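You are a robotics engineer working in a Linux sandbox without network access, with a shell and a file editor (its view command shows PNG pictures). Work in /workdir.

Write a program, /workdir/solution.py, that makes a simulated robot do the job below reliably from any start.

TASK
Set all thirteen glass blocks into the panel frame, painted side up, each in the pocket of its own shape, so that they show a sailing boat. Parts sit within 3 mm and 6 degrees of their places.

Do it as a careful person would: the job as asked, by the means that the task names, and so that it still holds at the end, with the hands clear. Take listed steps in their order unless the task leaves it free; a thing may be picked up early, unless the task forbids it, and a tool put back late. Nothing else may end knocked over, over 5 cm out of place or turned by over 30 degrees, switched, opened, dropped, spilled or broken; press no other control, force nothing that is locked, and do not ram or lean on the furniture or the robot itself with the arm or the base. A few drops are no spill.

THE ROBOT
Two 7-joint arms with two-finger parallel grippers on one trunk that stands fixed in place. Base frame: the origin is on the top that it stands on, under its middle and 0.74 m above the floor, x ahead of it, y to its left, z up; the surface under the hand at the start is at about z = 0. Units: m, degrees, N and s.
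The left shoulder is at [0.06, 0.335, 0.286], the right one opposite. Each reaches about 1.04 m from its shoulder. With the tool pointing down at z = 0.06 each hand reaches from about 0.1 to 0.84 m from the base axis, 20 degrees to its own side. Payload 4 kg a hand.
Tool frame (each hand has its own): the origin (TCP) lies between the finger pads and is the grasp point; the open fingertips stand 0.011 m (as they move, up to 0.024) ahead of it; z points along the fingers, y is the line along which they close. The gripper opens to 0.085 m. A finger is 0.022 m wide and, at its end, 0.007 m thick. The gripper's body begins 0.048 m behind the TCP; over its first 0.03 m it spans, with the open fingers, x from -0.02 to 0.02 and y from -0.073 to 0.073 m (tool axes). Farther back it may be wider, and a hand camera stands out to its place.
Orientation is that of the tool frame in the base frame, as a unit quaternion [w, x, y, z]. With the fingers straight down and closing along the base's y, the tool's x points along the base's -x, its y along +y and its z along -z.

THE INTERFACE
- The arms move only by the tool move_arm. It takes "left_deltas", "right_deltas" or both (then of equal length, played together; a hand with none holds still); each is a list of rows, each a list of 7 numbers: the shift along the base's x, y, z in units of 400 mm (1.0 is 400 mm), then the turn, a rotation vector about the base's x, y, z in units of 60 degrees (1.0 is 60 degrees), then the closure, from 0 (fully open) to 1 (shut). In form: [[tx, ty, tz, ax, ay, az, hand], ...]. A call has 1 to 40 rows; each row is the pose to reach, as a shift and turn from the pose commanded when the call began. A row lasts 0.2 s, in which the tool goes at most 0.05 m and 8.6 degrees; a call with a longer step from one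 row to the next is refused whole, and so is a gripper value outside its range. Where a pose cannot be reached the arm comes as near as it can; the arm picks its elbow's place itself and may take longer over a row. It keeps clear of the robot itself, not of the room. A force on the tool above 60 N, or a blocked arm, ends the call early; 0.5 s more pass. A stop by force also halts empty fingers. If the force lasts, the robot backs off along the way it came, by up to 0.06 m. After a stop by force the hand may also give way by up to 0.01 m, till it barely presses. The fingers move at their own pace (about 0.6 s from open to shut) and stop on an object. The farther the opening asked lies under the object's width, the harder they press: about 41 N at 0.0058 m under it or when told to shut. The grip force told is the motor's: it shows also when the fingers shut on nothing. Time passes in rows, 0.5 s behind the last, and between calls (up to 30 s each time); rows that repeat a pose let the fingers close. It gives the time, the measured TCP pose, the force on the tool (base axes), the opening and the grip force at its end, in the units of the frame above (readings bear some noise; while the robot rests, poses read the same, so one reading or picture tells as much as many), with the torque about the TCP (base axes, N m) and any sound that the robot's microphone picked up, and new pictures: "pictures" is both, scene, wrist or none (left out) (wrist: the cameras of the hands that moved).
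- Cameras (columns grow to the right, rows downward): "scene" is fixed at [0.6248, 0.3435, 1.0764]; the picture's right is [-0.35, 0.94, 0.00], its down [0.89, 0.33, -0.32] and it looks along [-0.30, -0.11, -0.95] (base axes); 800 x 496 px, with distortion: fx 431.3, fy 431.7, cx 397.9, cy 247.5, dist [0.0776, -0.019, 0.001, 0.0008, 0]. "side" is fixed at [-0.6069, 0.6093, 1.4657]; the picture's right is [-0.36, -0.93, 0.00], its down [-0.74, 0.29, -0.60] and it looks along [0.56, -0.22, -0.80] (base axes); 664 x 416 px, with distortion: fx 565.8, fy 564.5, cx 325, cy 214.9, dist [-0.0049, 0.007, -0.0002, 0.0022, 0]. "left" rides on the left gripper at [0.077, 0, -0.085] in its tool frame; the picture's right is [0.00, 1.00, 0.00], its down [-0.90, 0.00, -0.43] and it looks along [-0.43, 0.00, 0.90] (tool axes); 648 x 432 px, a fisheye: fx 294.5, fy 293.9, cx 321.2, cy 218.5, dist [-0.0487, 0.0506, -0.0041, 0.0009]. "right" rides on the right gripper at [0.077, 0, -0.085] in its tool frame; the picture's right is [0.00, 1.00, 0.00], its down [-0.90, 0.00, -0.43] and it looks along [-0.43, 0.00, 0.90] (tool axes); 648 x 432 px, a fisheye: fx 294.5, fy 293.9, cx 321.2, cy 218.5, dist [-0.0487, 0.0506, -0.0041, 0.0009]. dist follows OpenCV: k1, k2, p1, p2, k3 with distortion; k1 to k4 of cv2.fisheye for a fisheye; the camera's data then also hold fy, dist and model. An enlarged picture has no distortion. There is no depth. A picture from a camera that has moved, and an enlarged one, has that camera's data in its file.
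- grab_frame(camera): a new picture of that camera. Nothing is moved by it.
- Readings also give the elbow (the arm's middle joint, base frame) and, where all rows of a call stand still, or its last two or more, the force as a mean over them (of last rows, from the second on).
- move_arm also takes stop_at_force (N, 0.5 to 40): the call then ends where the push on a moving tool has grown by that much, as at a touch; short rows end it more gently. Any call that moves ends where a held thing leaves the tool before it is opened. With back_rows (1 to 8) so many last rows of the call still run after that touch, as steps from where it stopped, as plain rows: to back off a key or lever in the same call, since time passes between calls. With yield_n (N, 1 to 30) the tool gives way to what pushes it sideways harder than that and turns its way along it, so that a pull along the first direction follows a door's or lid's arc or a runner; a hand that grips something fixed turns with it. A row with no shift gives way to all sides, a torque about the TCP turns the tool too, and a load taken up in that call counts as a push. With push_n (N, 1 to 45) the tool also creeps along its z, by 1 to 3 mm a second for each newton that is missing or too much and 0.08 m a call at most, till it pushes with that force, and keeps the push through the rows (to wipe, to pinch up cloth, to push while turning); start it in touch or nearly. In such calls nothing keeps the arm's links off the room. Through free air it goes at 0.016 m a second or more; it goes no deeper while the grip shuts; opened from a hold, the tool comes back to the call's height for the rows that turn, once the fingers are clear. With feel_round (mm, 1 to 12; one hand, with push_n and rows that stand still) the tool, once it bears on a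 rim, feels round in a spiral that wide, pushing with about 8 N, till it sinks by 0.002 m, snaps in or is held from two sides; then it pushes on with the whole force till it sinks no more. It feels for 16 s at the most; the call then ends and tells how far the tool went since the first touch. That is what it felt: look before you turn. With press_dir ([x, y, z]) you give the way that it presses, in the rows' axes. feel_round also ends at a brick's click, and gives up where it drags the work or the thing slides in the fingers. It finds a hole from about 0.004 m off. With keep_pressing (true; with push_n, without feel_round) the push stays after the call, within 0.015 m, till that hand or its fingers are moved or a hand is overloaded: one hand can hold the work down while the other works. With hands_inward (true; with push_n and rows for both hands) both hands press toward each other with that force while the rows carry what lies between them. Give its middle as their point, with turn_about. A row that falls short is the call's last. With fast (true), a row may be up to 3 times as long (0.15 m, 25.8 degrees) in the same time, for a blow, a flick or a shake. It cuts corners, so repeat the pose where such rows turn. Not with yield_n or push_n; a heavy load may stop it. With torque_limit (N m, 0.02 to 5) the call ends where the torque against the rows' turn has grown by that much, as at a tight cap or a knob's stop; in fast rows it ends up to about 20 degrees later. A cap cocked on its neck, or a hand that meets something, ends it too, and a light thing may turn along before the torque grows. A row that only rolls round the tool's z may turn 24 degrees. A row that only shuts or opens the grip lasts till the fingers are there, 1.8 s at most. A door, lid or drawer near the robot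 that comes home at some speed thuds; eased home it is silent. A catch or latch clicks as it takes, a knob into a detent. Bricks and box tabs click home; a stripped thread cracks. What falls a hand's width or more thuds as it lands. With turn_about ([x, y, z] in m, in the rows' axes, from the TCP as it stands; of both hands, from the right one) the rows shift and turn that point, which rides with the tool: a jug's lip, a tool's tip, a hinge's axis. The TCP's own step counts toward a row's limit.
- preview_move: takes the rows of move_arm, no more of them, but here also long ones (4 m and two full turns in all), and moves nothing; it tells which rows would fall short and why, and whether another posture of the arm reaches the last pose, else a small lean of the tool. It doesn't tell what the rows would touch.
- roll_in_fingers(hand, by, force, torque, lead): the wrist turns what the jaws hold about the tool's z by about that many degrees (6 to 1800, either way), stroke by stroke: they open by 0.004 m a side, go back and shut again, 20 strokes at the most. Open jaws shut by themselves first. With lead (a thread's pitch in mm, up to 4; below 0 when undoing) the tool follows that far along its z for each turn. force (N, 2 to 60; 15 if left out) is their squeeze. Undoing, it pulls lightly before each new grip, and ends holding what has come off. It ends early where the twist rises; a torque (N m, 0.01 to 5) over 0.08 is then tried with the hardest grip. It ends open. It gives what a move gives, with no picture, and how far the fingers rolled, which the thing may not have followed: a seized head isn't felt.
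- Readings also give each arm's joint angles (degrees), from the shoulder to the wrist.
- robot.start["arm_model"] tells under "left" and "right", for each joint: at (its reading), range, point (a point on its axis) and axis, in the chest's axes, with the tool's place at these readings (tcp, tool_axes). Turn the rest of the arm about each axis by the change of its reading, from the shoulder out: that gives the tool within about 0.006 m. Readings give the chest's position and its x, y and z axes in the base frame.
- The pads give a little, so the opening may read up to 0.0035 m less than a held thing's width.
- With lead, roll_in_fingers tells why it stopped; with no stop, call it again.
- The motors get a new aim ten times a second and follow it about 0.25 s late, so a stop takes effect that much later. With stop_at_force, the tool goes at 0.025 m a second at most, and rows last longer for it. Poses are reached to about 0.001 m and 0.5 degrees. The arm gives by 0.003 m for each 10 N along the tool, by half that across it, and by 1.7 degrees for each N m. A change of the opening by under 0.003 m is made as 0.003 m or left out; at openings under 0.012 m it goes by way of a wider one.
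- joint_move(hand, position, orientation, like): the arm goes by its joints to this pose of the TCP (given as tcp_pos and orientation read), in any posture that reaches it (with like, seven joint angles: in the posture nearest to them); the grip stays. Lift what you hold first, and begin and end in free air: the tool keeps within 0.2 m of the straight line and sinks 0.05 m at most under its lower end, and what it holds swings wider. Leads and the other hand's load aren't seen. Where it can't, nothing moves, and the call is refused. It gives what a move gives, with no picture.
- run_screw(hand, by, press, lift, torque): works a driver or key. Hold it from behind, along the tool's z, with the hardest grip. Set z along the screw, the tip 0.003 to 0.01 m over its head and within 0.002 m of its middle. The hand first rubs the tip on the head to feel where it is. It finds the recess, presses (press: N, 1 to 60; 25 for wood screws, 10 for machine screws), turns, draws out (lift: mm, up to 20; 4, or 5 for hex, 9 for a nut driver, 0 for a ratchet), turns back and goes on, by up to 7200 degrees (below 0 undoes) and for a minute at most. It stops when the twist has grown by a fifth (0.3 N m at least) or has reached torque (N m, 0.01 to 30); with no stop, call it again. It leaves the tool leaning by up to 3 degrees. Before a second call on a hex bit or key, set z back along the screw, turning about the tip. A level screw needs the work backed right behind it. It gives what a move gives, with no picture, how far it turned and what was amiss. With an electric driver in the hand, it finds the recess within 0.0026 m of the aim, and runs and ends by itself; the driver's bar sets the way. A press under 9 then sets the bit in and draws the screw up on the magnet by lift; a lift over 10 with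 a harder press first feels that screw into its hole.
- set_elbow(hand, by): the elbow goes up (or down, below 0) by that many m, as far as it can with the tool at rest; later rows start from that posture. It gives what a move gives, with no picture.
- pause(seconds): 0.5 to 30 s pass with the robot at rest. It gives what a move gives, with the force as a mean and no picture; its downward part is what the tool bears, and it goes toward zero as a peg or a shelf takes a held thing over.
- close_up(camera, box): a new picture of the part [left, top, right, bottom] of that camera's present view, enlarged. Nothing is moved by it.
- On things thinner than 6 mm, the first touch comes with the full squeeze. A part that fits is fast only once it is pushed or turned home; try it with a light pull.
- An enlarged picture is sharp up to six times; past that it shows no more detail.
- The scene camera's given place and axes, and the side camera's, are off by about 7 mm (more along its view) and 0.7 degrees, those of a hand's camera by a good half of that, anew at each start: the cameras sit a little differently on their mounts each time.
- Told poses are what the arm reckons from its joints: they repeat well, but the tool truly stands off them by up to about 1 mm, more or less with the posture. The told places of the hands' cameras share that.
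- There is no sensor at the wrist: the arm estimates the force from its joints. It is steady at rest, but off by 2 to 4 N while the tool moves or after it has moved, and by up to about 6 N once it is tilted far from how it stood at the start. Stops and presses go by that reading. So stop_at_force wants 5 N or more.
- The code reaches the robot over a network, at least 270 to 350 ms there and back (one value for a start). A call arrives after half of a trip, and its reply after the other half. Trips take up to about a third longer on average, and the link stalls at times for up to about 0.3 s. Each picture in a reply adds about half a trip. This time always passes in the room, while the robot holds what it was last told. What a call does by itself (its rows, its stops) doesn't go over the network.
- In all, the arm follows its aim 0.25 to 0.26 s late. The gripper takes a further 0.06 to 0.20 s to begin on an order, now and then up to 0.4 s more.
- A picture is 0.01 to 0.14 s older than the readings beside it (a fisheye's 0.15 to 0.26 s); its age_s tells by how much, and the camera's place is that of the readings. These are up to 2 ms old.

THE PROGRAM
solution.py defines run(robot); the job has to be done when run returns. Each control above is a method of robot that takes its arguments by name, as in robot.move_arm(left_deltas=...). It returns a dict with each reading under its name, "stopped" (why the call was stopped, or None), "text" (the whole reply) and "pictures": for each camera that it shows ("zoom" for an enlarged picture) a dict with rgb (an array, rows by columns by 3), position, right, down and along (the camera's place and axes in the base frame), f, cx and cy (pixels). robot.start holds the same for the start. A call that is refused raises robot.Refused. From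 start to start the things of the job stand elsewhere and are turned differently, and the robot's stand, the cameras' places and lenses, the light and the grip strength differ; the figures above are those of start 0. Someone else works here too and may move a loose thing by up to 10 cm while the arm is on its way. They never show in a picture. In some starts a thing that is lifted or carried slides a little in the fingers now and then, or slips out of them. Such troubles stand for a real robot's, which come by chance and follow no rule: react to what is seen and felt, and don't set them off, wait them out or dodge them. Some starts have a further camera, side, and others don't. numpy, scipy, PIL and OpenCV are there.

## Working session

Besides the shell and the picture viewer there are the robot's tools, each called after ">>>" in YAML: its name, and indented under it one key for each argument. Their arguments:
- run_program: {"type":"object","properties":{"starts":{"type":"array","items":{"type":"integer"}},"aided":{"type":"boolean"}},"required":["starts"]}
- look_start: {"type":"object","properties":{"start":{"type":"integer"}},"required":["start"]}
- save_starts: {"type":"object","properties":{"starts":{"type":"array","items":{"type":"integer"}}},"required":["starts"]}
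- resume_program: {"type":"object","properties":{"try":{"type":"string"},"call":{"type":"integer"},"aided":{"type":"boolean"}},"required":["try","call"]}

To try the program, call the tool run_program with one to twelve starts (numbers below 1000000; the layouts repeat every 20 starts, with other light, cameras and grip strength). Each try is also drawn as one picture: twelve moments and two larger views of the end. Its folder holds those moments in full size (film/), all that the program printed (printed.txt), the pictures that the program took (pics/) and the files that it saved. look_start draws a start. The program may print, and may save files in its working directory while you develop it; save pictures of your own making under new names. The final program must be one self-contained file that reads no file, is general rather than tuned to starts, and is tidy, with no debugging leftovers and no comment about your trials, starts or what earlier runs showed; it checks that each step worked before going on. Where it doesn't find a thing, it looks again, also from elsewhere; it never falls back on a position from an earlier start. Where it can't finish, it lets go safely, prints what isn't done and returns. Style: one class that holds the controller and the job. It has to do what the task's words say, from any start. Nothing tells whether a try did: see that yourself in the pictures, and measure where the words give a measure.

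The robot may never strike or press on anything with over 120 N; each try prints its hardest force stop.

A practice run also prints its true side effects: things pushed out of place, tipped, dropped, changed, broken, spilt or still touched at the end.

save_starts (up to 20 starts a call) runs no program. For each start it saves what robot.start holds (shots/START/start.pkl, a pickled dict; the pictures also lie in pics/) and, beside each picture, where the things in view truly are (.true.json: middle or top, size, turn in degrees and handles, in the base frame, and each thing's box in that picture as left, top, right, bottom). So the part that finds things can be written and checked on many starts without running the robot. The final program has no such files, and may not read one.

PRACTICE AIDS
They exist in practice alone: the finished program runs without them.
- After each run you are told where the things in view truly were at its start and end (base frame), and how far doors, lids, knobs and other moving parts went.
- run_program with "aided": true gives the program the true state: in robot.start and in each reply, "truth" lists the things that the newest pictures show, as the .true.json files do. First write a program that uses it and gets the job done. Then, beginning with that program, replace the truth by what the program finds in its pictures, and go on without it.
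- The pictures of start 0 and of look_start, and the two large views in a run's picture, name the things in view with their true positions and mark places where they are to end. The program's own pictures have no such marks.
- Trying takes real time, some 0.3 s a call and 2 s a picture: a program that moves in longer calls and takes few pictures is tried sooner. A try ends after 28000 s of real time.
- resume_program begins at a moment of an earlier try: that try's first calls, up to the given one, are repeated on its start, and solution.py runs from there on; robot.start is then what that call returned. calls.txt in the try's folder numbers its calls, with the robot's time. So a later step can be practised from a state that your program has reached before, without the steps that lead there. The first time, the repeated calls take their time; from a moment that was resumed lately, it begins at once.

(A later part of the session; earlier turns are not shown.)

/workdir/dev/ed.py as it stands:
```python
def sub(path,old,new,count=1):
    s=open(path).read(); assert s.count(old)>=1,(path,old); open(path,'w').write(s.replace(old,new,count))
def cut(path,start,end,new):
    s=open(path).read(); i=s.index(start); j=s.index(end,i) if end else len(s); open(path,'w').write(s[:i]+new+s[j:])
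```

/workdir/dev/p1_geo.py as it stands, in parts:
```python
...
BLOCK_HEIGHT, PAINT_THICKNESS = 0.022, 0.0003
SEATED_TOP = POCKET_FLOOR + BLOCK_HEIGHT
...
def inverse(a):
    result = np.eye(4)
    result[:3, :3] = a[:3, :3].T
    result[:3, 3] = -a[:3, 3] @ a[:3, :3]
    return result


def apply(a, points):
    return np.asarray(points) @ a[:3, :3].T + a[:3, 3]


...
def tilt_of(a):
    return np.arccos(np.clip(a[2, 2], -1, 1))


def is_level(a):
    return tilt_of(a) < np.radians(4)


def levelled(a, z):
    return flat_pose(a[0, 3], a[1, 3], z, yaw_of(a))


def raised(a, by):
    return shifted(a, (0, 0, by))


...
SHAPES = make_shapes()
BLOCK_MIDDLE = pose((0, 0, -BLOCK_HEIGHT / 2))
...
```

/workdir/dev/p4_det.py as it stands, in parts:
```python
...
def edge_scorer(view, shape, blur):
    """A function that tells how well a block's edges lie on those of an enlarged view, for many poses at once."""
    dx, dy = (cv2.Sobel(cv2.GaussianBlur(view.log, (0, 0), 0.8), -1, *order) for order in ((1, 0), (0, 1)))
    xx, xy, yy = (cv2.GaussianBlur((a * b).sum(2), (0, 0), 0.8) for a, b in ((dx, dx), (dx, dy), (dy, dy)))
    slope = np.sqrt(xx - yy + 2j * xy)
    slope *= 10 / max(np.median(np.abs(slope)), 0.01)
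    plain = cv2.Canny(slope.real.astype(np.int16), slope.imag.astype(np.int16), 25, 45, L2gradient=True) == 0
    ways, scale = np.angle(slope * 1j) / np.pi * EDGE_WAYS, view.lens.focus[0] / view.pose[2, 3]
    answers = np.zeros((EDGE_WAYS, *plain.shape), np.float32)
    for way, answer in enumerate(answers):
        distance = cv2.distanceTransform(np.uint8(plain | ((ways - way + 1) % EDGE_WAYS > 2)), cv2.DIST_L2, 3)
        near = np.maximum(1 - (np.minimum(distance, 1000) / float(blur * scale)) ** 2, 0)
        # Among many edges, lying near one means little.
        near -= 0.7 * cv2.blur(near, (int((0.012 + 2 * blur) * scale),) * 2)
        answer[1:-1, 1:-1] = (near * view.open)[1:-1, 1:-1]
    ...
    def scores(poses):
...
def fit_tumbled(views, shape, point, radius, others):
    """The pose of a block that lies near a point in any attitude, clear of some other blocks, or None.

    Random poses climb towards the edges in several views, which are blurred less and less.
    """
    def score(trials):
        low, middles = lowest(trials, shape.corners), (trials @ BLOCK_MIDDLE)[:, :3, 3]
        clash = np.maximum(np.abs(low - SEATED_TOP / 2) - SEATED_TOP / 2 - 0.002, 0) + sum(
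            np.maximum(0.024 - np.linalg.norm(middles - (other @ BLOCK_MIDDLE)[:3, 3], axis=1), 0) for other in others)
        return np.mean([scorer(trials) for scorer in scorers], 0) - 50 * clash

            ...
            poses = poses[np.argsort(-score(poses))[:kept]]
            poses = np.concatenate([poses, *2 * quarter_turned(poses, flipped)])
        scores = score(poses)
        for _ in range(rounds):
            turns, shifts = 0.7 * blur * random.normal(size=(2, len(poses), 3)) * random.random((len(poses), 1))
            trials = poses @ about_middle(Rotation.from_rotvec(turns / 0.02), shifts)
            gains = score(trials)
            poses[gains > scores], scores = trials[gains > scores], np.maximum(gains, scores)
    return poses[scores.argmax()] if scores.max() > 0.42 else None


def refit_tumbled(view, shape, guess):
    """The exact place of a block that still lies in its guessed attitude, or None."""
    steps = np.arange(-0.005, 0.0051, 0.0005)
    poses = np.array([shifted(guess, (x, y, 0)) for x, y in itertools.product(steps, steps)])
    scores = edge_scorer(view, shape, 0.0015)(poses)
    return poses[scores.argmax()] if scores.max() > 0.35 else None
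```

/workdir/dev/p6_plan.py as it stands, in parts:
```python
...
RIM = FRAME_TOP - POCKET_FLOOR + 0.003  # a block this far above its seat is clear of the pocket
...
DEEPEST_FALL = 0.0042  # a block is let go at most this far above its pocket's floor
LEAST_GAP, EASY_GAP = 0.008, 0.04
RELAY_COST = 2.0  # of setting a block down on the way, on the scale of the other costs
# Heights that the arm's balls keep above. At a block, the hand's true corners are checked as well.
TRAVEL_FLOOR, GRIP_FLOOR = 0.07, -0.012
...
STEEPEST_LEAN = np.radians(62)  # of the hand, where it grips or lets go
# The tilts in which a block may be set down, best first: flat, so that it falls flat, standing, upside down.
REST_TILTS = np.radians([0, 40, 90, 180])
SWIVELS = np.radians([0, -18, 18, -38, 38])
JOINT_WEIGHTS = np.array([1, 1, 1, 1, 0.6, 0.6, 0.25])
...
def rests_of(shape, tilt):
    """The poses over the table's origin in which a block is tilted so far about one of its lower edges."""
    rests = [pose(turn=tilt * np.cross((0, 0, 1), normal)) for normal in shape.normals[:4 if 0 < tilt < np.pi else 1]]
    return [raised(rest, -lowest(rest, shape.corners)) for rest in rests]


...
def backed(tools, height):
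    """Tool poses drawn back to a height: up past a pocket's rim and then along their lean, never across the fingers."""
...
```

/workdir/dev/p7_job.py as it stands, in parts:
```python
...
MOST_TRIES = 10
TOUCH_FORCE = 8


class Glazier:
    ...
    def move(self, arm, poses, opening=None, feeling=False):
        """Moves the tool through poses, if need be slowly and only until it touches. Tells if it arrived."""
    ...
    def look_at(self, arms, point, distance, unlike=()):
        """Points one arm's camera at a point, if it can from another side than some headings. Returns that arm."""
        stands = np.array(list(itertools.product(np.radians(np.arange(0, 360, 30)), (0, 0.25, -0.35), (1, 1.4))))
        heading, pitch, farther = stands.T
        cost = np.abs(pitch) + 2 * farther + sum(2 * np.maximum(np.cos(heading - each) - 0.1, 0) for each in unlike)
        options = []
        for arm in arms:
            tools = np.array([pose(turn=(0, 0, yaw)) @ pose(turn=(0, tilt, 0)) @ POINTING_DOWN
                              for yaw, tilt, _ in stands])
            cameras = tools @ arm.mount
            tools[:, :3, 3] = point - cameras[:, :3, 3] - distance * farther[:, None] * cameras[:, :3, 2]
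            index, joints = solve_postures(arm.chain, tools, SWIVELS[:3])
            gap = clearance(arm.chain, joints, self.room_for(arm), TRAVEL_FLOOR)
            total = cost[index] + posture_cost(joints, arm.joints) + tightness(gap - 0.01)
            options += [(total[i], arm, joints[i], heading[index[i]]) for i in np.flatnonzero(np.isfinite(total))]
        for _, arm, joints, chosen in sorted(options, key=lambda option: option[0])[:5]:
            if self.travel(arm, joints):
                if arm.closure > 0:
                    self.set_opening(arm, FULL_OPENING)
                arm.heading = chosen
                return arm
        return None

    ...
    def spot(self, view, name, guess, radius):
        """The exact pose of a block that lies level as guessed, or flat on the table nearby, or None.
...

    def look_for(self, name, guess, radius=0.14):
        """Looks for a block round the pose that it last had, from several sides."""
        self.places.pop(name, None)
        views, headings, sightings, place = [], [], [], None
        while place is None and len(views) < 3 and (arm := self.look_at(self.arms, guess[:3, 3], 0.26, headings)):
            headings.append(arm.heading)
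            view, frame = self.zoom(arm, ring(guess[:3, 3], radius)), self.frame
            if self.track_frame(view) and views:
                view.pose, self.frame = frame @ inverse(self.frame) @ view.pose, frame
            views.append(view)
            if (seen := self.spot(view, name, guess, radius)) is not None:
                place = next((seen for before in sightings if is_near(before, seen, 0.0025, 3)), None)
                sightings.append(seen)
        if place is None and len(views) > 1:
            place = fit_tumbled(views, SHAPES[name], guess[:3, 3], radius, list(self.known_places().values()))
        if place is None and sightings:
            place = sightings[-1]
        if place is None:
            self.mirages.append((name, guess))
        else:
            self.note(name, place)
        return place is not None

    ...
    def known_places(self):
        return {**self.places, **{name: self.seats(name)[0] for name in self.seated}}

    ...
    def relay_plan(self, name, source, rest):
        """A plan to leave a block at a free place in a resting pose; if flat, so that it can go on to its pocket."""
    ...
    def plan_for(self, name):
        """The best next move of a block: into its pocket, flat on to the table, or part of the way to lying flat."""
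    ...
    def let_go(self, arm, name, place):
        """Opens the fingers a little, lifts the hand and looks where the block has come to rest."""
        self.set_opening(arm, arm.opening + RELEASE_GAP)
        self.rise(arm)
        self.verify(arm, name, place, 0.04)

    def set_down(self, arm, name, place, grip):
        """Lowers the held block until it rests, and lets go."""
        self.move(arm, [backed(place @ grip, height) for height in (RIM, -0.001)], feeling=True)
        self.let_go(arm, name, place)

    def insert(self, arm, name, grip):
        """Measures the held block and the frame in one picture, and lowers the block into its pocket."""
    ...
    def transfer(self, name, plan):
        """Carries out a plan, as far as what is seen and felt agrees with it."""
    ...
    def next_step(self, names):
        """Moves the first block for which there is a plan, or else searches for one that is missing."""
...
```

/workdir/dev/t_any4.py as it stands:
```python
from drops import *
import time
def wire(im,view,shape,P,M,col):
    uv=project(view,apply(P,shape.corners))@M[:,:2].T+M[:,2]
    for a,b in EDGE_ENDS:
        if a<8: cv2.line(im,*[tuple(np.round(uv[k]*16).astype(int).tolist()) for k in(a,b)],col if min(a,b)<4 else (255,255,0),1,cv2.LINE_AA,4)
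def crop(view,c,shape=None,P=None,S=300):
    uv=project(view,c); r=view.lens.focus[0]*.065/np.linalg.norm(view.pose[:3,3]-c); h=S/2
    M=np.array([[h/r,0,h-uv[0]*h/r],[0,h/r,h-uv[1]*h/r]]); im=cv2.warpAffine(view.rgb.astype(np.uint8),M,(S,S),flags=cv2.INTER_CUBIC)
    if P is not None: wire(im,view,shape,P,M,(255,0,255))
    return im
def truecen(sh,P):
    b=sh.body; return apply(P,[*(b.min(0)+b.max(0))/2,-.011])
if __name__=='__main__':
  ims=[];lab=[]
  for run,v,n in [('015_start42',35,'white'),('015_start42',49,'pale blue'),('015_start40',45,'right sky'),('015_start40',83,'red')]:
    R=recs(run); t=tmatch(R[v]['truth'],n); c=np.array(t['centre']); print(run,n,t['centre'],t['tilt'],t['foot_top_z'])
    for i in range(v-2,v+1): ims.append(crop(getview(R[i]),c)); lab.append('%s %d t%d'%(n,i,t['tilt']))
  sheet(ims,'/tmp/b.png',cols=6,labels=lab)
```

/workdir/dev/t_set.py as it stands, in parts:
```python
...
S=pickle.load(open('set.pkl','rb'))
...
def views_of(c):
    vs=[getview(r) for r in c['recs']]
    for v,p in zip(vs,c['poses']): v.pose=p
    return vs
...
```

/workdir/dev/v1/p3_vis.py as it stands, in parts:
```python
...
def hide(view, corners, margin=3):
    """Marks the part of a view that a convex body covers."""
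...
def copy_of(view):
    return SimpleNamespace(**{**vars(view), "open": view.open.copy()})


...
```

```bash
cd /workdir/dev; sed -n 331,640p p7*.py; cat hook.py x_drop.py
```

```text
            self.mirages.append((name, guess))
        else:
            self.note(name, place)
        return place is not None

    def verify(self, arm, name, guess, margin):
        """Measures a block from where the hand is. If it is not seen there, looks for it and returns False."""
        shape = SHAPES[name]
        view = self.zoom(arm, ring(guess[:3, 3], shape.radius + margin))
        place = self.spot(view, name, guess, shape.radius + margin) if is_level(guess) else refit_tumbled(view, shape, guess)
        if place is None:
            self.look_for(name, guess)
            return False
        if apart(place, self.frame) < 0.17:
            hide(view, apply(place, shape.corners))
            self.track_frame(view)
        self.note(name, place)
        return True

    def search(self, name):
        """Looks for a missing block all over the table, and then closely on and round the frame."""
        for views in self.sweep(self.frame[:3, 3]):
            self.survey(views)
            if name in self.places:
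                return True
        corners = [self.frame @ pose((*corner, 0)) for corner in FRAME_OUTLINE]
        return any(self.look_for(name, guess) for guess in [self.seats(name)[0], *corners])

    # ------------------------------------------------------------------------- planning

    def seats(self, name):
        """The poses in which a block sits in its pocket."""
        return [self.frame @ SHAPES[name].seat @ pose(turn=(0, 0, turn)) for turn in SHAPES[name].symmetries]

    def sits(self, name, place):
        return any(is_near(place, seat, 0.0025, 4) for seat in self.seats(name))

    def known_places(self):
        return {**self.places, **{name: self.seats(name)[0] for name in self.seated}}

    def bodies(self, without):
        """The footprints of all that stands on the table, but for one block."""
        return [footprint(self.frame, FRAME_CORNERS)] + [
            footprint(place, SHAPES[name].corners) for name, place in self.known_places().items() if name != without]

    def is_blocked(self, name):
        """Whether another block lies in or over a block's pocket."""
        points = np.vstack([outline(SHAPES[name].body * part, 0.005, 0)[0] for part in (1, 0.5)])
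        return headroom(self.seats(name)[0], at_height(points, -0.01), self.bodies(name), 0.001) < 0

    def usable_grips(self, name, source, kinds, suits):
        """The best grip of each kind that leaves room for the hand at the source and suits what is to follow."""
        around = [body for body in self.bodies(name) if depth_inside(body[0], source[:2, 3]) > -0.15]
        usable = []
        for kind in kinds:
            for grip in sorted(kind, key=lambda grip: grip.cost):
                if has_room(source, grip, grip.spare, around, 0.003) and suits(grip):
                    grip.cost += 0.6 * self.setbacks[name].count(grip.kind)
                    usable.append(grip)
                    break
        return usable

    def cheapest(self, source, grips, ways):
        plans = [best_carry(arm, self.room_for(arm), source, grips, ways) for arm in self.arms if grips and ways]
        return min(filter(None, plans), key=lambda plan: plan.cost, default=None)

    def carriers(self, name, place, grips):
        """For each arm that can lift a block at a place with one of the grips, its plan to do so."""
        plans = [best_carry(arm, self.room_for(arm), place, grips, ways_to(SHAPES[name], place, [place]))
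                 for arm in self.arms if grips]
        return list(filter(None, plans))

    def seating_grips(self, name, source, pitches):
        """The grips with which the fingers have room both at a source and at the block's seat."""
        shape, seats, bodies = SHAPES[name], self.seats(name), self.bodies(name)
        grips = self.usable_grips(name, source, grips_of(shape, upright_holds(shape, [0]), pitches),
                                  lambda grip: fall_for(shape, seats[0] @ grip.pose, bodies) <= DEEPEST_FALL)
        gaps = np.zeros(len(grips))
        for arm in self.arms if grips else ():
            index, joints = solve_postures(arm.chain, [seat @ grip.pose for grip in grips for seat in seats], SWIVELS)
            np.maximum.at(gaps, index // len(seats), clearance(arm.chain, joints, self.room_for(arm), opening=shape.width))
        for grip, gap in zip(grips, gaps):
            grip.cost += 0.5 * tightness(gap)
        return [grip for grip in grips if np.isfinite(grip.cost)]

    def direct_plan(self, name, source):
        """A plan to carry a block from a source to its pocket: with the hand upright if that is easy."""
        for pitches, winding in (((0,), False), (PITCHES, True)):
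            ways = ways_to(SHAPES[name], source, self.seats(name), winding)
            plan = self.cheapest(source, self.seating_grips(name, source, pitches), ways)
            if plan and plan.gap > 0.03 and plan.grip.cost < 0.5:
                break
        return plan

    def free_points(self, name, source, carriers):
        """Yields places on the table with room for a block; first those that suit each of some groups of arms."""
        points = self.table_points(0.03, 0.13)
        free = np.linalg.norm(points, axis=1) > 0.2
        for polygon, _ in self.bodies(name):
            free &= depth_inside(polygon, points) < -SHAPES[name].radius - 0.025
        cost = sum(weight * np.linalg.norm(points - place[:2, 3], axis=1)
                   for weight, place in ((0.2, source), (0.1, self.seats(name)[0])))
        for plans in carriers:
            cost += np.min([8 * (np.linalg.norm(points - plan.arm.chain.shoulder[:2], axis=1) - 0.48) ** 2
                            + 0.1 * plan.cost for plan in plans], 0)
        while free.any():
            point = points[free][cost[free].argmin()]
            free &= np.linalg.norm(points - point, axis=1) > 0.08
            yield point

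    def relay_plan(self, name, source, rest):
        """A plan to leave a block at a free place in a resting pose; if flat, so that it can go on to its pocket."""
        shape, seat, bodies, pitches = SHAPES[name], self.seats(name)[0], self.bodies(name), range(-50, 51, 10)
        kinds = [] if is_level(source) else grips_of(shape, tumbled_holds(shape, source), pitches)
        if is_level(rest) and tilt_of(source) < STEEPEST_LEAN:
            kinds += grips_of(shape, upright_holds(shape, (0, -25, 25, -50, 50, 90)), pitches, (0, -10, 10, -20, 20))
        grips = self.usable_grips(name, source, kinds, lambda grip: has_room(rest, grip, RELEASE_GAP, [], 0))
        takers = self.carriers(name, source, grips)
        setters = takers and self.carriers(name, seat, self.seating_grips(name, raised(seat, HOVER), PITCHES))
        if not (takers and (setters or self.is_blocked(name))):
            return None
        for point in itertools.islice(self.free_points(name, source, [takers, setters or takers]), 8):
            goals = [flat_pose(*point, 0, yaw_of(source @ inverse(rest)) + turn) @ rest
                     for turn in np.radians(np.arange(0, 360, 45))]
            ways = []
            for way in sorted(ways_to(shape, source, goals), key=lambda way: way.cost)[:8]:
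                way.relay, way.cost = True, way.cost + RELAY_COST
                if not is_level(rest):
                    if all(has_room(way.goal, grip, RELEASE_GAP, bodies, 0.015) for grip in grips):
                        ways.append(way)
                elif onward := self.direct_plan(name, way.goal):
                    way.cost += onward.cost
                    ways.append(way)
                elif not setters:
                    ways.append(way)
            if plan := self.cheapest(source, grips, ways):
                return plan
        return None

    def plan_for(self, name):
        """The best next move of a block: into its pocket, flat on to the table, or part of the way to lying flat."""
        source, blocked = self.places[name], self.is_blocked(name)
        if blocked and not self.on_frame(name, source):
            return None
        plans = [None if blocked else self.direct_plan(name, source)]
        for tilt in REST_TILTS[REST_TILTS < tilt_of(source) + 0.4]:
            if not any(plan and (plan.cost < RELAY_COST + 1.5 or tilt > 1) for plan in plans):
                plans += [self.relay_plan(name, source, rest) for rest in rests_of(SHAPES[name], tilt)]
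        return min(filter(None, plans), key=lambda plan: plan.cost, default=None)

    # ------------------------------------------------------------------------- handling

    def holds(self, arm):
        return arm.opening > SQUEEZED + 0.004

    def take(self, arm, name, source, grip):
        """Lowers the hand round a block and grips it. If that fails, the hand lets go and comes up again."""
        above, tool = arm.tool, source @ grip.pose
        if (self.move(arm, [backed(tool, HOVER), backed(tool, 0.035)], opening=grip.width + grip.spare)
                and self.move(arm, [backed(tool, RIM), tool], feeling=True)):
            self.set_opening(arm, SQUEEZED)
            if self.holds(arm) and arm.opening < grip.width + 0.002:
                return True
            self.set_opening(arm, grip.width + grip.spare)
        self.rise(arm, above[2, 3] - arm.tool[2, 3])
        return False

    def let_go(self, arm, name, place):
        """Opens the fingers a little, lifts the hand and looks where the block has come to rest."""
        self.set_opening(arm, arm.opening + RELEASE_GAP)
        self.rise(arm)
        self.verify(arm, name, place, 0.04)

    def set_down(self, arm, name, place, grip):
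        """Lowers the held block until it rests, and lets go."""
        self.move(arm, [backed(place @ grip, height) for height in (RIM, -0.001)], feeling=True)
        self.let_go(arm, name, place)

    def insert(self, arm, name, grip):
        """Measures the held block and the frame in one picture, and lowers the block into its pocket."""
        shape = SHAPES[name]
        for lean in ((0.12, 0, 0), (-0.12, 0, 0), (0, 0.12, 0), (0, -0.12, 0)) * 2:
            held = arm.tool @ inverse(grip)
            view = self.zoom(arm, np.vstack([apply(held, prism(inset(shape.body, -0.012), 0, 0)),
                                             ring(self.seats(name)[0][:3, 3] - (0, 0, 0.014), shape.radius + 0.03)]))
            measured = fit_held(view, shape, held)
            if measured is not None:
                held, grip = measured, inverse(measured) @ arm.tool
            hide(view, apply(held, prism(inset(shape.body, -0.001), -BLOCK_HEIGHT, 0)))
            tracked = self.track_frame(view)
            if not (tracked or self.find_frame(self.wide_views([arm.name, *self.fixed_cameras]))):
                return False
            seat = max(self.seats(name), key=lambda seat: seat[:3, 0] @ held[:3, 0])
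            waiting = backed(seat @ grip, CARRY_HEIGHT - SEATED_TOP) @ inverse(grip)
            if measured is None or not tracked:
                waiting = waiting @ pose((0, 0, 0.005), lean)
            elif is_near(held, waiting, 0.012, 10):
                fall = fall_for(shape, seat @ grip, self.bodies(name))
                if fall > DEEPEST_FALL + 0.001:
                    return False
                if self.lower(arm, waiting @ grip, seat @ grip, fall) and self.holds(arm):
                    self.let_go(arm, name, seat)
                    return True
                self.move(arm, [raised(arm.tool, 0.004), backed(seat @ grip, RIM + 0.002), waiting @ grip])
            if not (self.holds(arm) and self.is_free(arm, [waiting @ grip]) and self.move(arm, [waiting @ grip])):
                return False
        return False

    def lower(self, arm, waiting, seated, fall):
        """Lowers a block into its pocket, feeling round if it bears on the rim. Tells if it may be let go."""
        rim, deep_enough = backed(seated, RIM), seated[2, 3] + max(fall + 0.0015, DEEPEST_FALL)
        if self.move(arm, [waiting, rim], feeling=True):
            self.move(arm, [rim, backed(seated, fall)], feeling=True)
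            if self.holds(arm) and arm.tool[2, 3] > deep_enough:
                self.play(arm, [[0, 0, 0, 0, 0, 0, arm.closure]] * 2,
                          push_n=TOUCH_FORCE, press_dir=[0, 0, -1], feel_round=4)
        return arm.tool[2, 3] < deep_enough

    def transfer(self, name, plan):
        """Carries out a plan, as far as what is seen and felt agrees with it."""
        arm, grip = plan.arm, plan.grip.pose
        self.setbacks[name].append(plan.grip.kind)
        if not (self.travel(arm, plan.postures[1], plan.postures) and self.verify(arm, name, plan.source, 0.03)):
            return
        source = self.places.get(name)
        if source is None or not is_near(source, plan.source, 0.012, 10):
            self.setbacks[name].pop()
            return
        tools = list(stations(source, plan.way, grip))
        if not self.in_reach(arm, tools):
            return
        if not self.take(arm, name, source, plan.grip):
            self.verify(arm, name, source, 0.08)
            return
        del self.places[name]
        path = [raised(tools[0], 0.004), *tools[2:-3]]
        if self.move(arm, path) and self.holds(arm):
            if plan.way.relay:
                self.setbacks[name].clear()
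                self.set_down(arm, name, plan.way.goal, grip)
                return
            if self.insert(arm, name, grip):
                return
        if self.holds(arm):
            reached = min(range(2, len(path)), key=lambda i: np.linalg.norm(path[i] - arm.tool))
            self.move(arm, path[reached:1:-1])
        if self.holds(arm):
            self.set_down(arm, name, source, grip)
        else:
            place = levelled(arm.tool @ inverse(grip), BLOCK_HEIGHT)
            print(f"The {name} block slipped out of the fingers.")
            self.rise(arm, 0.05)
            self.look_for(name, place)

    # ------------------------------------------------------------------------- the job

    def next_step(self, names):
        """Moves the first block for which there is a plan, or else searches for one that is missing."""
        for name in names:
            if name in self.places and (plan := self.plan_for(name)):
                self.tries[name] += 1
                self.transfer(name, plan)
                return
        name = min(names, key=lambda name: (name in self.places, self.tries[name]))
        found = self.look_for(name, self.places[name]) if name in self.places else self.search(name)
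        self.tries[name] += 2 if found else 4

    def check_panel(self):
        """Looks over the seated blocks once more. Tells if all of them still sit in their pockets."""
        doubtful = list(self.seated)
        arm = self.look_at(self.arms, self.frame[:3, 3], 0.24)
        if arm is not None and not self.track_frame(self.zoom(arm, ring(self.frame[:3, 3], 0.15))):
            self.find_frame(self.wide_views([arm.name, *self.fixed_cameras]))
        for corner in FRAME_OUTLINE if arm is not None else ():
            view = self.zoom(arm, apply(self.frame, at_height(0.4 * corner + 0.65 * FRAME_OUTLINE, 0.014)))
            for name in list(doubtful):
                place = fit_resting(view, SHAPES[name], self.seats(name)[0])
                if place is not None and self.sits(name, place):
                    doubtful.remove(name)
        for name in doubtful:
            self.seated.remove(name)
            self.look_for(name, self.seats(name)[0])
        return all(name in self.seated for name in doubtful)

    def work(self):
        if not self.get_bearings():
            print("Not done: the frame was not found, so no block is set.")
            return
        for _ in range(3):
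            while names := [name for name in ORDER if name not in self.seated and self.tries[name] < MOST_TRIES]:
                self.next_step(names)
            if self.check_panel():
                break
        for arm in self.arms:
            self.stand_back(arm, np.array([[*self.frame[:3, 3], 0.25]]))
        missing = [name for name in ORDER if name not in self.seated]
        print(f"Not done: these blocks are not in their pockets: {', '.join(missing)}." if missing
              else "All thirteen blocks sit in their pockets.")


def run(robot):
    Glazier(robot).work()


# ======================= development hook (not part of the final program)
import pickle as _pk, time as _tm, traceback as _tb
_LOG=open('trace.txt','w'); _REC=[]; _ST=SimpleNamespace(n=0,t=0,depth=0,truth={},pic=None)
def _say(*a):
    print('%3d %6.1f'%(_ST.n,_ST.t),'  '*_ST.depth+' '.join(str(x) for x in a),file=_LOG,flush=True)
def _p(x):
    if isinstance(x,np.ndarray) and x.shape==(4,4): return '<%.1f %.1f %.1f y%.1f t%.1f>'%(*(x[:3,3]*1000),np.degrees(yaw_of(x)),np.degrees(tilt_of(x)))
    if isinstance(x,np.ndarray): return str(np.round(x,3).tolist()) if x.size<8 else 'arr%s'%(x.shape,)
    if isinstance(x,SimpleNamespace):
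        if hasattr(x,'way'): return 'plan(%s kind=%s gcost=%.2f turn=%.0f b=%s l=%s gap=%.3f cost=%.2f q=%s goal=%s)'%(x.arm.name,[x.grip.kind[0]]+np.round(np.degrees(x.grip.kind[1:])).tolist(),x.grip.cost,np.degrees(x.way.turn),x.way.bulge,x.way.lag,x.gap,x.cost,np.round(np.degrees(x.postures[1])).tolist(),_p(x.way.goal))
        if hasattr(x,'support'): return 'fit(%s s=%.2f n=%d e=%.2f %s)'%(_p(x.pose),x.support,x.count,x.error,{k:round(v,2) for k,v in x.groups.items()})
        return getattr(x,'name','ns')
    if isinstance(x,(list,tuple)): return '['+', '.join(_p(y) for y in x[:3])+(' ..%d'%len(x) if len(x)>3 else '')+']'
    if isinstance(x,float): return '%.4f'%x
    return str(x)[:60]
def _wrap(f,name,skip,pre):
    def g(*a,**k):
        if pre: _say(name,*[_p(x) for x in a[skip:]])
        _ST.depth+=1; t=_tm.process_time()
        try: r=f(*a,**k)
        finally: _ST.depth-=1
        t=_tm.process_time()-t
        if not pre or r is not None: _say('=',name,*([] if pre else [_p(x) for x in a[skip:skip+1]]),'->',_p(r),'(%.1fs)'%t if t>.5 else '')
        return r
    return g
for _n in 'transfer insert lower let_go set_down take look_for search verify calibrate check_panel find_frame look_at'.split(): setattr(Glazier,_n,_wrap(getattr(Glazier,_n),_n,1,True))
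for _n in 'direct_plan relay_plan stand_back travel in_reach is_free'.split(): setattr(Glazier,_n,_wrap(getattr(Glazier,_n),_n,1,False))
for _n in 'fit_frame fit_resting fit_held fit_tumbled refit_tumbled solve_mount'.split(): globals()[_n]=_wrap(globals()[_n],_n,1,False)
_fp=fit_paint
def fit_paint(view,shape,*a):
    r=_fp(view,shape,*a)
    if r.support>.55 or _ST.depth<0: _say('paint',shape.name,_p(r))
    return r
_vo=Glazier.view_of
def _view_of(self,name,picture,wide=True):
    v=_vo(self,name,picture,wide)
    _REC.append(dict(call=_ST.n,cam=name,wide=wide,picture={k:x for k,x in picture.items() if k!='rgb'},correction=self.cameras[name].correction,wood=v.wood,
        png=cv2.imencode('.png',np.asarray(picture['rgb']))[1],open=cv2.imencode('.png',v.open)[1],frame=self.frame,places=dict(self.places),seated=list(self.seated),table=self.table,
        arms={a.name:(a.tool,a.joints,a.opening) for a in self.arms},truth=_ST.truth))
    _say('view',len(_REC)-1,name,'wide' if wide else 'zoom')
    return v
Glazier.view_of=_view_of
_no=Glazier.note
def _note(self,name,place):
    _no(self,name,place)
    t=min((twist_of(inverse(s)@place) for s in self.seats(name)),key=np.linalg.norm)
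    _say('note',name,_p(place),'SEATED' if name in self.seated else '',(np.round(t[:3]*1000,2),np.round(np.degrees(t[3:]),2)) if np.linalg.norm(t[:3])<.03 else '')
Glazier.note=_note
class _Robot:
    def __init__(s,r): s.r=r; s.start=r.start; s.Refused=r.Refused
    def __getattr__(s,n):
        def f(**k):
            try: r=getattr(s.r,n)(**k)
            except s.Refused as e:
                _say('REFUSED',n,e,k if n=='joint_move' else ''); raise
            _ST.n+=1; _ST.t=r.get('time_s',_ST.t)
            if 'truth' in r: _ST.truth=r['truth']
            h=k.get('hand') or ('left' if 'left_deltas' in k else 'right')
            if n in('move_arm','joint_move'):
                extra=[l for l in r['text'].split('\n') if not any(l.startswith(p) for p in('time_s','left_','right_','chest','left joints allow','right joints allow'))]
                _say(n+('(feel_round)' if 'feel_round' in k else ''),h,len(k.get(h+'_deltas',[])) or '',r[h+'_tcp_pos'],'w',r[h+'_width'],'F',r[h+'_contact_force'],'g',r[h+'_grip_force'],'q',r[h+'_joint angles'],
                     'dq %.1f dx %.0f'%(np.abs(np.array(k['like'])-r[h+'_joint angles']).max(),1000*np.ptp(ball_centres(_ST.g.arms[h=='right'].chain,np.radians([k['like'],r[h+'_joint angles']])),axis=0).max()) if 'like' in k else '','STOP '+str(r['stopped']) if r['stopped'] else '',*extra)
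            elif n=='preview_move' and 'fall short' in r['text']: _say(n,r['text'][:500])
            return r
        return f
def run(robot):
    t=_tm.time()
    try: _ST.g=Glazier(_Robot(robot)); _ST.g.work()
    except Exception: _tb.print_exc(); _say(_tb.format_exc())
    finally:
        _pk.dump(_REC,open('views.pkl','wb')); print('calls',_ST.n,'views',len(_REC),'robot time %.0f'%_ST.t,'real %.0f'%(_tm.time()-t),'cpu %.0f'%_tm.process_time())

_mv=Glazier.move; _dropped={}; _rng=np.random.default_rng(int(abs(hash(str(np.round(_tm.time())))))%1000)
def _move(self,arm,poses,opening=None,feeling=False):
    n=len(self.seated)
    if len(poses)>15 and self.holds(arm) and n>=3 and _dropped.get(n,0)<1 and apart(poses[-1],self.frame)<.13 and apart(poses[0],self.frame)>.14:
        _dropped[n]=_dropped.get(n,0)+1
        steps=in_steps(arm.tool,poses); fine=[shifted(a,(b[:3,3]-a[:3,3])*t) for a,b in zip(steps,steps[1:]) for t in (0,.25,.5,.75)]
        d=[depth_inside(FRAME_OUTLINE,apply(inverse(self.frame),p[:3,3])) for p in fine]
        want=_rng.uniform(-.012,.02) if _rng.random()<.7 else _rng.uniform(.02,.05)
        k=next((i for i,x in enumerate(d) if x>want),len(d)-1)
        _say('DROP at depth %.0f'%(d[k]*1000))
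        _mv(self,arm,steps[:k//4+1]+[fine[k]]); self.set_opening(arm,arm.opening+.004); self.set_opening(arm,SQUEEZED)
        return False
    return _mv(self,arm,poses,opening,feeling)
Glazier.move=_move
```

```bash
cd /workdir/dev; cat t_set.py; cat mkset.py; cat lib.py | head -40; cat ed.py; nproc
```

```text
from t_any4 import *
import inspect
S=pickle.load(open('set.pkl','rb'))
src=open('p4_det.py').read(); src=src[src.index('EDGE_WAYS = '):]
src=re.sub(r'return poses\[scores.argmax\(\)\] if scores.max\(\) > \S+ else None\n\n\ndef refit','return poses[np.argsort(-scores)],np.sort(scores)[::-1]\n\n\ndef refit',src)
for a in sys.argv[2:]:
    o,n=a.split('=>'); assert o in src,o; src=src.replace(o,n)
exec(src)
def views_of(c):
    vs=[getview(r) for r in c['recs']]
    for v,p in zip(vs,c['poses']): v.pose=p
    return vs
if __name__=='__main__':
  I=eval(sys.argv[1])
  for i in I:
    if i>=len(S): break
    c=S[i]; n=c['name']; sh=SHAPES[n]; t=c['truth']; cen=np.array(t['centre']); t0=time.time()
    P,s=fit_tumbled(views_of(c),sh,c['guess'],.14,list(c['others'].values()))
    err=np.linalg.norm(truecen(sh,P[0])-cen)*1000; far=next((s[k] for k in range(len(P)) if np.linalg.norm(truecen(sh,P[k])-cen)>.025),0)
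    ok=err<5 and abs(np.degrees(tilt_of(P[0]))-t['tilt'])<6
    print(i,c['run'][4:],c['idx'][-1],n,'off %.0f'%(1000*np.abs(c['guess'][:2]-cen[:2]).max()),'t%d z%.0f'%(t['tilt'],t['foot_top_z'][0]*1000),'| score %.2f far %.2f err %.1f tilt %.0f'%(s[0],far,err,np.degrees(tilt_of(P[0]))),'' if ok else 'MISS','%.0fs'%(time.time()-t0),flush=True)
from drops import *
out=[]
def add(run,R,idx,n,guess):
    t=tmatch(R[idx[-1]]['truth'],n) or tmatch(R[idx[0]]['truth'],n)
    if t is None: print('no truth',run,idx,n); return
    r=R[idx[-1]]; frame=R[idx[0]]['frame']; poses=[]
    for k,i in enumerate(idx):
        v=getview(R[i]); f=fit_frame(v,levelled(frame,FRAME_TOP),(0.003,0.003,0.0003,0.0015,0.0015,0.02),0.004,r['seated'])
        if is_firm(f):
            if k: v.pose=frame@inverse(f.pose)@v.pose
            else: frame=f.pose
        poses.append(v.pose)
    others={**{m:p for m,p in r['places'].items() if m!=n},**{m:frame@SHAPES[m].seat for m in r['seated'] if m!=n}}
    out.append(dict(run=run,idx=idx,name=n,guess=guess,truth=t,recs=[R[i] for i in idx],poses=poses,others=others,frame=frame))
for run,v,n in [('014_start40',37,'right sky'),('014_start40',44,'cream'),('014_start42',58,'right sky'),('014_start42',65,'cream'),('014_start49',31,'orange'),('014_start49',59,'pale blue'),('014_start49',80,'red'),('014_start48',88,'green')]:
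    R=recs(run); add(run,R,[v,v+1,v+2],n,R[v]['places'][n][:3,3])
for f in sorted(sum((glob.glob('/workdir/runs/%s*/trace.txt'%p) for p in sys.argv[1:]),[])):
    run=f.split('/')[-2]; R=recs(run); idx=[]
    for l in open(f):
        t=l[11:].strip(); m=re.match(r'look_for (.*?) <(\S+) (\S+) (\S+)',t)
        if m: n=m.group(1); guess=np.array([float(x) for x in m.groups()[1:]])/1000; idx=[]
        m=re.match(r'view (\d+)',t)
        if m: idx.append(int(m.group(1)))
        if t.startswith('= fit_tumbled'): add(run,R,idx[:],n,guess)
pickle.dump(out,open('set.pkl','wb')); print(len(out))
import glob,os,pickle,json
for _f in sorted(glob.glob('/workdir/dev/p[0-9]*_*.py')): exec(compile(open(_f).read(),_f,'exec'))
from common import load
from show import sheet
np.set_printoptions(precision=3,suppress=True,linewidth=170)
TN={'skyA':'left sky','skyB':'right sky','pale':'pale blue'}
NAMES=list(SHAPES)
def tpose(name,t):
    if name=='frame': return flat_pose(*t['centre'][:2],FRAME_TOP,np.radians(t['yaw']))
    b=SHAPES[name].body; c=(b.min(0)+b.max(0))/2
    return flat_pose(*t['centre'][:2],t['foot_top_z'][1],np.radians(t['yaw']))@pose((-c[0],-c[1],0))
def truth(s):
    d,th=load(s)
    return d,{TN.get(n,n):tpose(TN.get(n,n),t) for n,t in th.items()}
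def rawview(p): return SimpleNamespace(lens=lens_of(p),pose=told_pose(p),rgb=p['rgb'])
def draw(im,view,poly,T,col=(255,0,255),z=0,k=1):
    pts=outline(poly,0.01,0)[0]; uv=(project(view,apply(T,at_height(pts,z)))+.5)*k-.5
    cv2.polylines(im,[np.round(np.clip(uv,-3000,3000)*16).astype(np.int32)],True,col,1,cv2.LINE_AA,4)
def chest_of(d):
    c=pose(d['chest position']); c[:3,:3]=Rotation.from_matrix(np.array(d['chest axes']).T).as_matrix(); return c
def tool_of(r,h):
    t=pose(r[h+'_tcp_pos']); t[:3,:3]=Rotation.from_quat(np.roll(r[h+'_orientation'],-1)).as_matrix(); return t
def sub(path,old,new,count=1):
    s=open(path).read(); assert s.count(old)>=1,(path,old); open(path,'w').write(s.replace(old,new,count))
def cut(path,start,end,new):
    s=open(path).read(); i=s.index(start); j=s.index(end,i) if end else len(s); open(path,'w').write(s[:i]+new+s[j:])
2
```

```bash
cd /workdir/dev; export OMP_NUM_THREADS=1
(python3 t_set.py "[17,25,30,13,10,19,0,1,2,3,4,5,6,7,11,12,14,15,16,18]" "25, 45=>18, 32" > /tmp/a.txt 2>&1 &
python3 t_set.py "[17,25,30,13,10,19,0,1,2,3,4,5,6,7,11,12,14,15,16,18]" > /tmp/b.txt 2>&1 ; wait); paste -d'\n' /tmp/a.txt /tmp/b.txt
```

```text
17 start42 35 white off 53 t90 z0 | score 0.37 far 0.37 err 63.3 tilt 86 MISS 18s
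17 start42 35 white off 53 t90 z0 | score 0.36 far 0.36 err 75.6 tilt 89 MISS 16s
25 start42 125 white off 51 t90 z0 | score 0.44 far 0.33 err 1.8 tilt 90  14s
25 start42 125 white off 51 t90 z0 | score 0.37 far 0.37 err 59.2 tilt 88 MISS 15s
30 start42 210 white off 52 t90 z0 | score 0.49 far 0.40 err 1.3 tilt 89  15s
30 start42 210 white off 52 t90 z0 | score 0.40 far 0.40 err 1.2 tilt 88  15s
13 start40 83 red off 51 t180 z0 | score 0.41 far 0.33 err 1.6 tilt 178  14s
13 start40 83 red off 51 t180 z0 | score 0.34 far 0.31 err 2.2 tilt 178  14s
10 start40 45 right sky off 2 t0 z15 | score 0.40 far 0.30 err 1.6 tilt 5  14s
10 start40 45 right sky off 2 t0 z15 | score 0.40 far 0.29 err 1.5 tilt 4  14s
19 start42 49 pale blue off 1 t0 z15 | score 0.40 far 0.31 err 1.9 tilt 4  14s
19 start42 49 pale blue off 1 t0 z15 | score 0.41 far 0.29 err 1.6 tilt 1  14s
0 start40 39 right sky off 24 t90 z0 | score 0.63 far 0.41 err 0.8 tilt 90  15s
0 start40 39 right sky off 24 t90 z0 | score 0.62 far 0.41 err 0.3 tilt 90  15s
1 start40 46 cream off 77 t90 z-13 | score 0.49 far 0.42 err 2.0 tilt 87  15s
1 start40 46 cream off 77 t90 z-13 | score 0.53 far 0.36 err 2.1 tilt 88  15s
2 start42 60 right sky off 19 t90 z0 | score 0.59 far 0.34 err 1.8 tilt 90  15s
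2 start42 60 right sky off 19 t90 z0 | score 0.58 far 0.33 err 2.0 tilt 91  15s
3 start42 67 cream off 25 t83 z1 | score 0.59 far 0.35 err 2.0 tilt 83  14s
3 start42 67 cream off 25 t83 z1 | score 0.60 far 0.34 err 1.8 tilt 83  15s
4 start49 33 orange off 28 t93 z7 | score 0.58 far 0.37 err 2.6 tilt 92  14s
4 start49 33 orange off 28 t93 z7 | score 0.60 far 0.38 err 2.0 tilt 92  14s
5 start49 61 pale blue off 21 t90 z0 | score 0.55 far 0.30 err 1.1 tilt 89  14s
5 start49 61 pale blue off 21 t90 z0 | score 0.58 far 0.29 err 1.0 tilt 88  14s
6 start49 82 red off 33 t90 z0 | score 0.56 far 0.37 err 1.8 tilt 89  14s
6 start49 82 red off 33 t90 z0 | score 0.54 far 0.36 err 1.6 tilt 89  15s
7 start48 90 green off 21 t40 z-1 | score 0.56 far 0.30 err 1.7 tilt 41  14s
7 start48 90 green off 21 t40 z-1 | score 0.58 far 0.31 err 1.6 tilt 41  14s
11 start40 52 cream off 41 t90 z0 | score 0.61 far 0.31 err 1.7 tilt 87  14s
11 start40 52 cream off 41 t90 z0 | score 0.60 far 0.31 err 1.6 tilt 88  14s
12 start40 71 aqua off 25 t90 z0 | score 0.55 far 0.31 err 1.0 tilt 91  14s
12 start40 71 aqua off 25 t90 z0 | score 0.54 far 0.31 err 1.6 tilt 90  15s
14 start40 126 cream off 85 t180 z0 | score 0.55 far 0.41 err 0.6 tilt 180  15s
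14 start40 126 cream off 85 t180 z0 | score 0.49 far 0.41 err 0.7 tilt 179  14s
15 start40 141 red off 3 t180 z0 | score 0.52 far 0.31 err 1.1 tilt 178  15s
15 start40 141 red off 3 t180 z0 | score 0.54 far 0.32 err 1.6 tilt 178  14s
16 start42 24 left sky off 46 t90 z0 | score 0.55 far 0.34 err 1.3 tilt 90  14s
16 start42 24 left sky off 46 t90 z0 | score 0.57 far 0.34 err 1.5 tilt 90  14s
18 start42 42 right sky off 10 t13 z7 | score 0.44 far 0.44 err 1.7 tilt 14  14s
18 start42 42 right sky off 10 t13 z7 | score 0.44 far 0.37 err 2.0 tilt 14  15s
```

```bash
cd /workdir/dev; export OMP_NUM_THREADS=1
cat > t_set2.py <<'E'
import sys
I=eval(sys.argv[1]); sys.argv=sys.argv[:1]+['',"25, 45=>18, 32"]+sys.argv[2:]
from t_set import *
for i in I:
    c=S[i]; n=c['name']; sh=SHAPES[n]; t=c['truth']; cen=np.array(t['centre']); V=views_of(c); O=list(c['others'].values())
    P,s=fit_tumbled(V,sh,c['guess'],.14,O); P2,s2=fit_tumbled(V,sh,(P[0]@BLOCK_MIDDLE)[:3,3],.02,O)
    e=lambda p:np.linalg.norm(truecen(sh,p)-cen)*1000
    # absent block: hide the true one
    W=[copy_of(v) for v in V]
    for v in W: hide(v,cen+np.array(list(itertools.product((-.035,.035),(-.035,.035),(-.02,.02)))))
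    F,f=fit_tumbled(W,sh,c['guess'],.14,O); F2,f2=fit_tumbled(W,sh,(F[0]@BLOCK_MIDDLE)[:3,3],.02,O)
    print(i,n,'t%d'%t['tilt'],'| %.2f (%.1f) -> %.2f (%.1f)'%(s[0],e(P[0]),s2[0],e(P2[0])),'| false %.2f -> %.2f'%(f[0],f2[0]),np.round(apply(inverse(c['frame']),(F2[0]@BLOCK_MIDDLE)[:3,3])*1000),'t%.0f'%np.degrees(tilt_of(F2[0])),flush=True)
E
(python3 t_set2.py "[17,25,30,13,10,19,18,1]" > /tmp/a.txt 2>&1 &
python3 t_set2.py "[0,4,14,20,22,34,38,44]" > /tmp/b.txt 2>&1 ; wait); cat /tmp/a.txt /tmp/b.txt
```

```text
17 white t90 | 0.37 (63.3) -> 0.37 (63.2) | false 0.37 -> 0.36 [101.  18.   9.] t87
25 white t90 | 0.44 (1.8) -> 0.45 (2.1) | false 0.33 -> 0.34 [101. -85.  11.] t88
30 white t90 | 0.49 (1.3) -> 0.52 (1.6) | false 0.37 -> 0.36 [101. -84.  13.] t88
13 red t180 | 0.41 (1.6) -> 0.47 (1.4) | false 0.31 -> 0.33 [ -9. -21.  10.] t133
10 right sky t0 | 0.40 (1.6) -> 0.41 (1.8) | false 0.30 -> 0.28 [  5. -26.  21.] t94
19 pale blue t0 | 0.40 (1.9) -> 0.41 (1.5) | false 0.28 -> 0.29 [13. 30. 22.] t172
18 right sky t13 | 0.44 (1.7) -> 0.45 (1.6) | false 0.42 -> 0.46 [155. -57.   7.] t91
1 cream t90 | 0.49 (2.0) -> 0.53 (1.0) | false 0.41 -> 0.42 [-138.   32.    9.] t55
0 right sky t90 | 0.63 (0.8) -> 0.64 (1.2) | false 0.40 -> 0.40 [ 68. 107.  14.] t79
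4 orange t93 | 0.58 (2.6) -> 0.60 (2.3) | false 0.36 -> 0.40 [41. 84.  7.] t102
14 cream t180 | 0.55 (0.6) -> 0.55 (0.3) | false 0.40 -> 0.42 [87. 75.  7.] t92
20 yellow t90 | 0.54 (2.1) -> 0.54 (2.2) | false 0.33 -> 0.33 [57. 72.  3.] t167
22 green t10 | 0.46 (2.6) -> 0.49 (2.3) | false 0.40 -> 0.41 [155. -57.  21.] t55
34 orange t0 | 0.46 (1.0) -> 0.48 (0.8) | false 0.30 -> 0.31 [-29. -87.   6.] t47
38 yellow t90 | 0.55 (1.5) -> 0.57 (1.4) | false 0.29 -> 0.30 [ 4. 19. 16.] t144
44 left sky t0 | 0.42 (1.3) -> 0.42 (1.7) | false 0.29 -> 0.31 [29. 18.  7.] t176
```

```bash
cd /workdir/dev; mkdir -p v2; cp p*.py v2/; cat > /tmp/e.py <<'E'
import sys; sys.path.insert(0,'/workdir/dev')
from ed import *
sub('p4_det.py','25, 45, L2','18, 32, L2')
sub('p4_det.py','"""The pose of a block that lies near a point in any attitude, clear of some other blocks, or None.','"""The likeliest pose of a block that lies near a point in any attitude, clear of some others, and its score.')
sub('p4_det.py','return poses[scores.argmax()] if scores.max() > 0.42 else None','return poses[scores.argmax()], scores.max()')
sub('p7_job.py','''            place = fit_tumbled(views, SHAPES[name], guess[:3, 3], radius, list(self.known_places().values()))
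        if place is None and sightings:
            place = sightings[-1]
''','''            hunch, score = fit_tumbled(views, SHAPES[name], guess[:3, 3], radius, list(self.known_places().values()))
            if score > 0.43:
                place = hunch
            elif sightings:
                place = sightings[-1]
            elif score > 0.36 and radius > CLOSE_RADIUS:
                return self.look_for(name, levelled(hunch, hunch[2, 3]) if tilt_of(hunch) < 0.15 else hunch, CLOSE_RADIUS)
        if place is None and sightings:
            place = sightings[-1]
''')
sub('p7_job.py','def look_for(self, name, guess, radius=0.14):\n        """Looks for a block round the pose that it last had, from several sides."""','def look_for(self, name, guess, radius=WIDE_RADIUS):\n        """Looks for a block round the pose that it last had, from several sides; in doubt, again more closely."""')
sub('p7_job.py','TOUCH_FORCE = 8\n','TOUCH_FORCE = 8\nWIDE_RADIUS, CLOSE_RADIUS = 0.14, 0.05  # of the patch of table in which a block is looked for\n')
# level blocks that lie on something
sub('p7_job.py','''        place = self.spot(view, name, guess, shape.radius + margin) if is_level(guess) else refit_tumbled(view, shape, guess)
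''','''        place = self.spot(view, name, guess, shape.radius + margin) if is_level(guess) else None
        if place is None and (not is_level(guess) or guess[2, 3] > SEATED_TOP + 0.003):
            place = refit_tumbled(view, shape, guess)
''')
# each arm gets its chance to look
sub('p7_job.py','''            options += [(total[i], arm, joints[i], heading[index[i]]) for i in np.flatnonzero(np.isfinite(total))]
        for _, arm, joints, chosen in sorted(options, key=lambda option: option[0])[:5]:
''','''            options += [(total[i], arm, joints[i], heading[index[i]]) for i in np.argsort(total)[:4] if total[i] < np.inf]
        for _, arm, joints, chosen in sorted(options, key=lambda option: option[0]):
''')
# setbacks weigh ever more, and the rests compete
sub('p7_job.py','grip.cost += 0.6 * self.setbacks[name].count(grip.kind)','grip.cost += 0.6 * self.setbacks[name].count(grip.kind) ** 2')
sub('p6_plan.py','''# The tilts in which a block may be set down, best first: flat, so that it falls flat, standing, upside down.
REST_TILTS = np.radians([0, 40, 90, 180])
''','''# The tilts in which a block may be set down on the way: flat, so that it falls flat, standing, upside down.
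REST_TILTS = np.radians([0, 40, 90, 180])
REST_COSTS = (2, 3.5, 7, 11)  # on the scale of the other costs
''')
sub('p6_plan.py','RELAY_COST = 2.0  # of setting a block down on the way, on the scale of the other costs\n','')
sub('p7_job.py','def relay_plan(self, name, source, rest):','def relay_plan(self, name, source, rest, cost):')
sub('p7_job.py','way.cost + RELAY_COST','way.cost + cost')
cut('p7_job.py','        for tilt in REST_TILTS[REST','        return min(filter(None, plans), key=lambda plan: plan.cost, default=None)\n\n    # ----','''        for tilt, cost in zip(REST_TILTS, REST_COSTS):
            if tilt < tilt_of(source) + 0.4 and not any(plan and plan.cost < cost + 1.5 for plan in plans):
                plans += [self.relay_plan(name, source, rest, cost) for rest in rests_of(SHAPES[name], tilt)]
''')
# where a block is expected after it is let go
cut('p7_job.py','    def set_down(self','    def insert(','''    def set_down(self, arm, name, tool, place):
        """Lowers the held block towards a tool pose until it rests, and lets go. It should then lie at a place."""
        self.move(arm, [backed(tool, height) for height in (RIM, -0.001)], feeling=True)
        self.let_go(arm, name, place)

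''')
sub('p7_job.py','''                self.set_down(arm, name, plan.way.goal, grip)
''','''                goal = plan.way.goal
                self.set_down(arm, name, goal @ grip, levelled(goal, BLOCK_HEIGHT) if tilt_of(goal) < 1 else goal)
''')
sub('p7_job.py','self.set_down(arm, name, source, grip)','self.set_down(arm, name, source @ grip, source)')
# give up on a pocket that does not take the block
sub('p7_job.py','''        shape = SHAPES[name]
        for lean in''','''        shape, misses = SHAPES[name], 0
        for lean in''')
sub('p7_job.py','if fall > DEEPEST_FALL + 0.001:','if fall > DEEPEST_FALL + 0.001 or misses == 3:')
sub('p7_job.py','''                    return True
                self.move(arm, [raised(arm.tool, 0.004), backed(seat''','''                    return True
                misses += 1
                self.move(arm, [raised(arm.tool, 0.004), backed(seat''')
cut('p7_job.py','    def next_step(','        found = self.look_for','''    def next_step(self, names):
        """Moves the first block for which there is a plan, or else searches for one. One that got lost comes first."""
        lost = [name for name in names if name not in self.places and 0 < self.tries[name] < 4]
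        for name in lost or names:
            if name in self.places and (plan := self.plan_for(name)):
                self.tries[name] += 1
                self.transfer(name, plan)
                return
        name = min(lost or names, key=lambda name: (name in self.places, self.tries[name]))
''')
E
python3 /tmp/e.py; grep -n RELAY_COST *.py; OMP_NUM_THREADS=1 timeout 500 python3 t_right.py 1 0 3 2>&1 | tail -30
```

```text
0 right sky face 2 framegap 50 1s r [0, 0, 0] w22 tool 0>50 goal t40 gap18 c5.7 | r [0, 0, 0] w45 tool 0>0 goal t0 gap50 c0.5
0 left sky face 1 framegap 21 4s l [0, 10, 0] w45 tool 23>44 goal t40 gap32 c4.6 | l [0, 0, 0] w45 tool 0>0 goal t0 gap50 c0.2
3 cream face 2 framegap 67 1s l [0, -10, 0] w22 tool 10>51 goal t40 gap25 c5.1 | l [0, 0, 0] w39 tool 0>0 goal t0 gap53 c0.5
3 aqua face 1 framegap 6 2s r [1, 0, 0] w22 tool 0>50 goal t40 gap21 c4.9 | r [0, 0, 0] w33 tool 0>0 goal t0 gap54 c0.7
```

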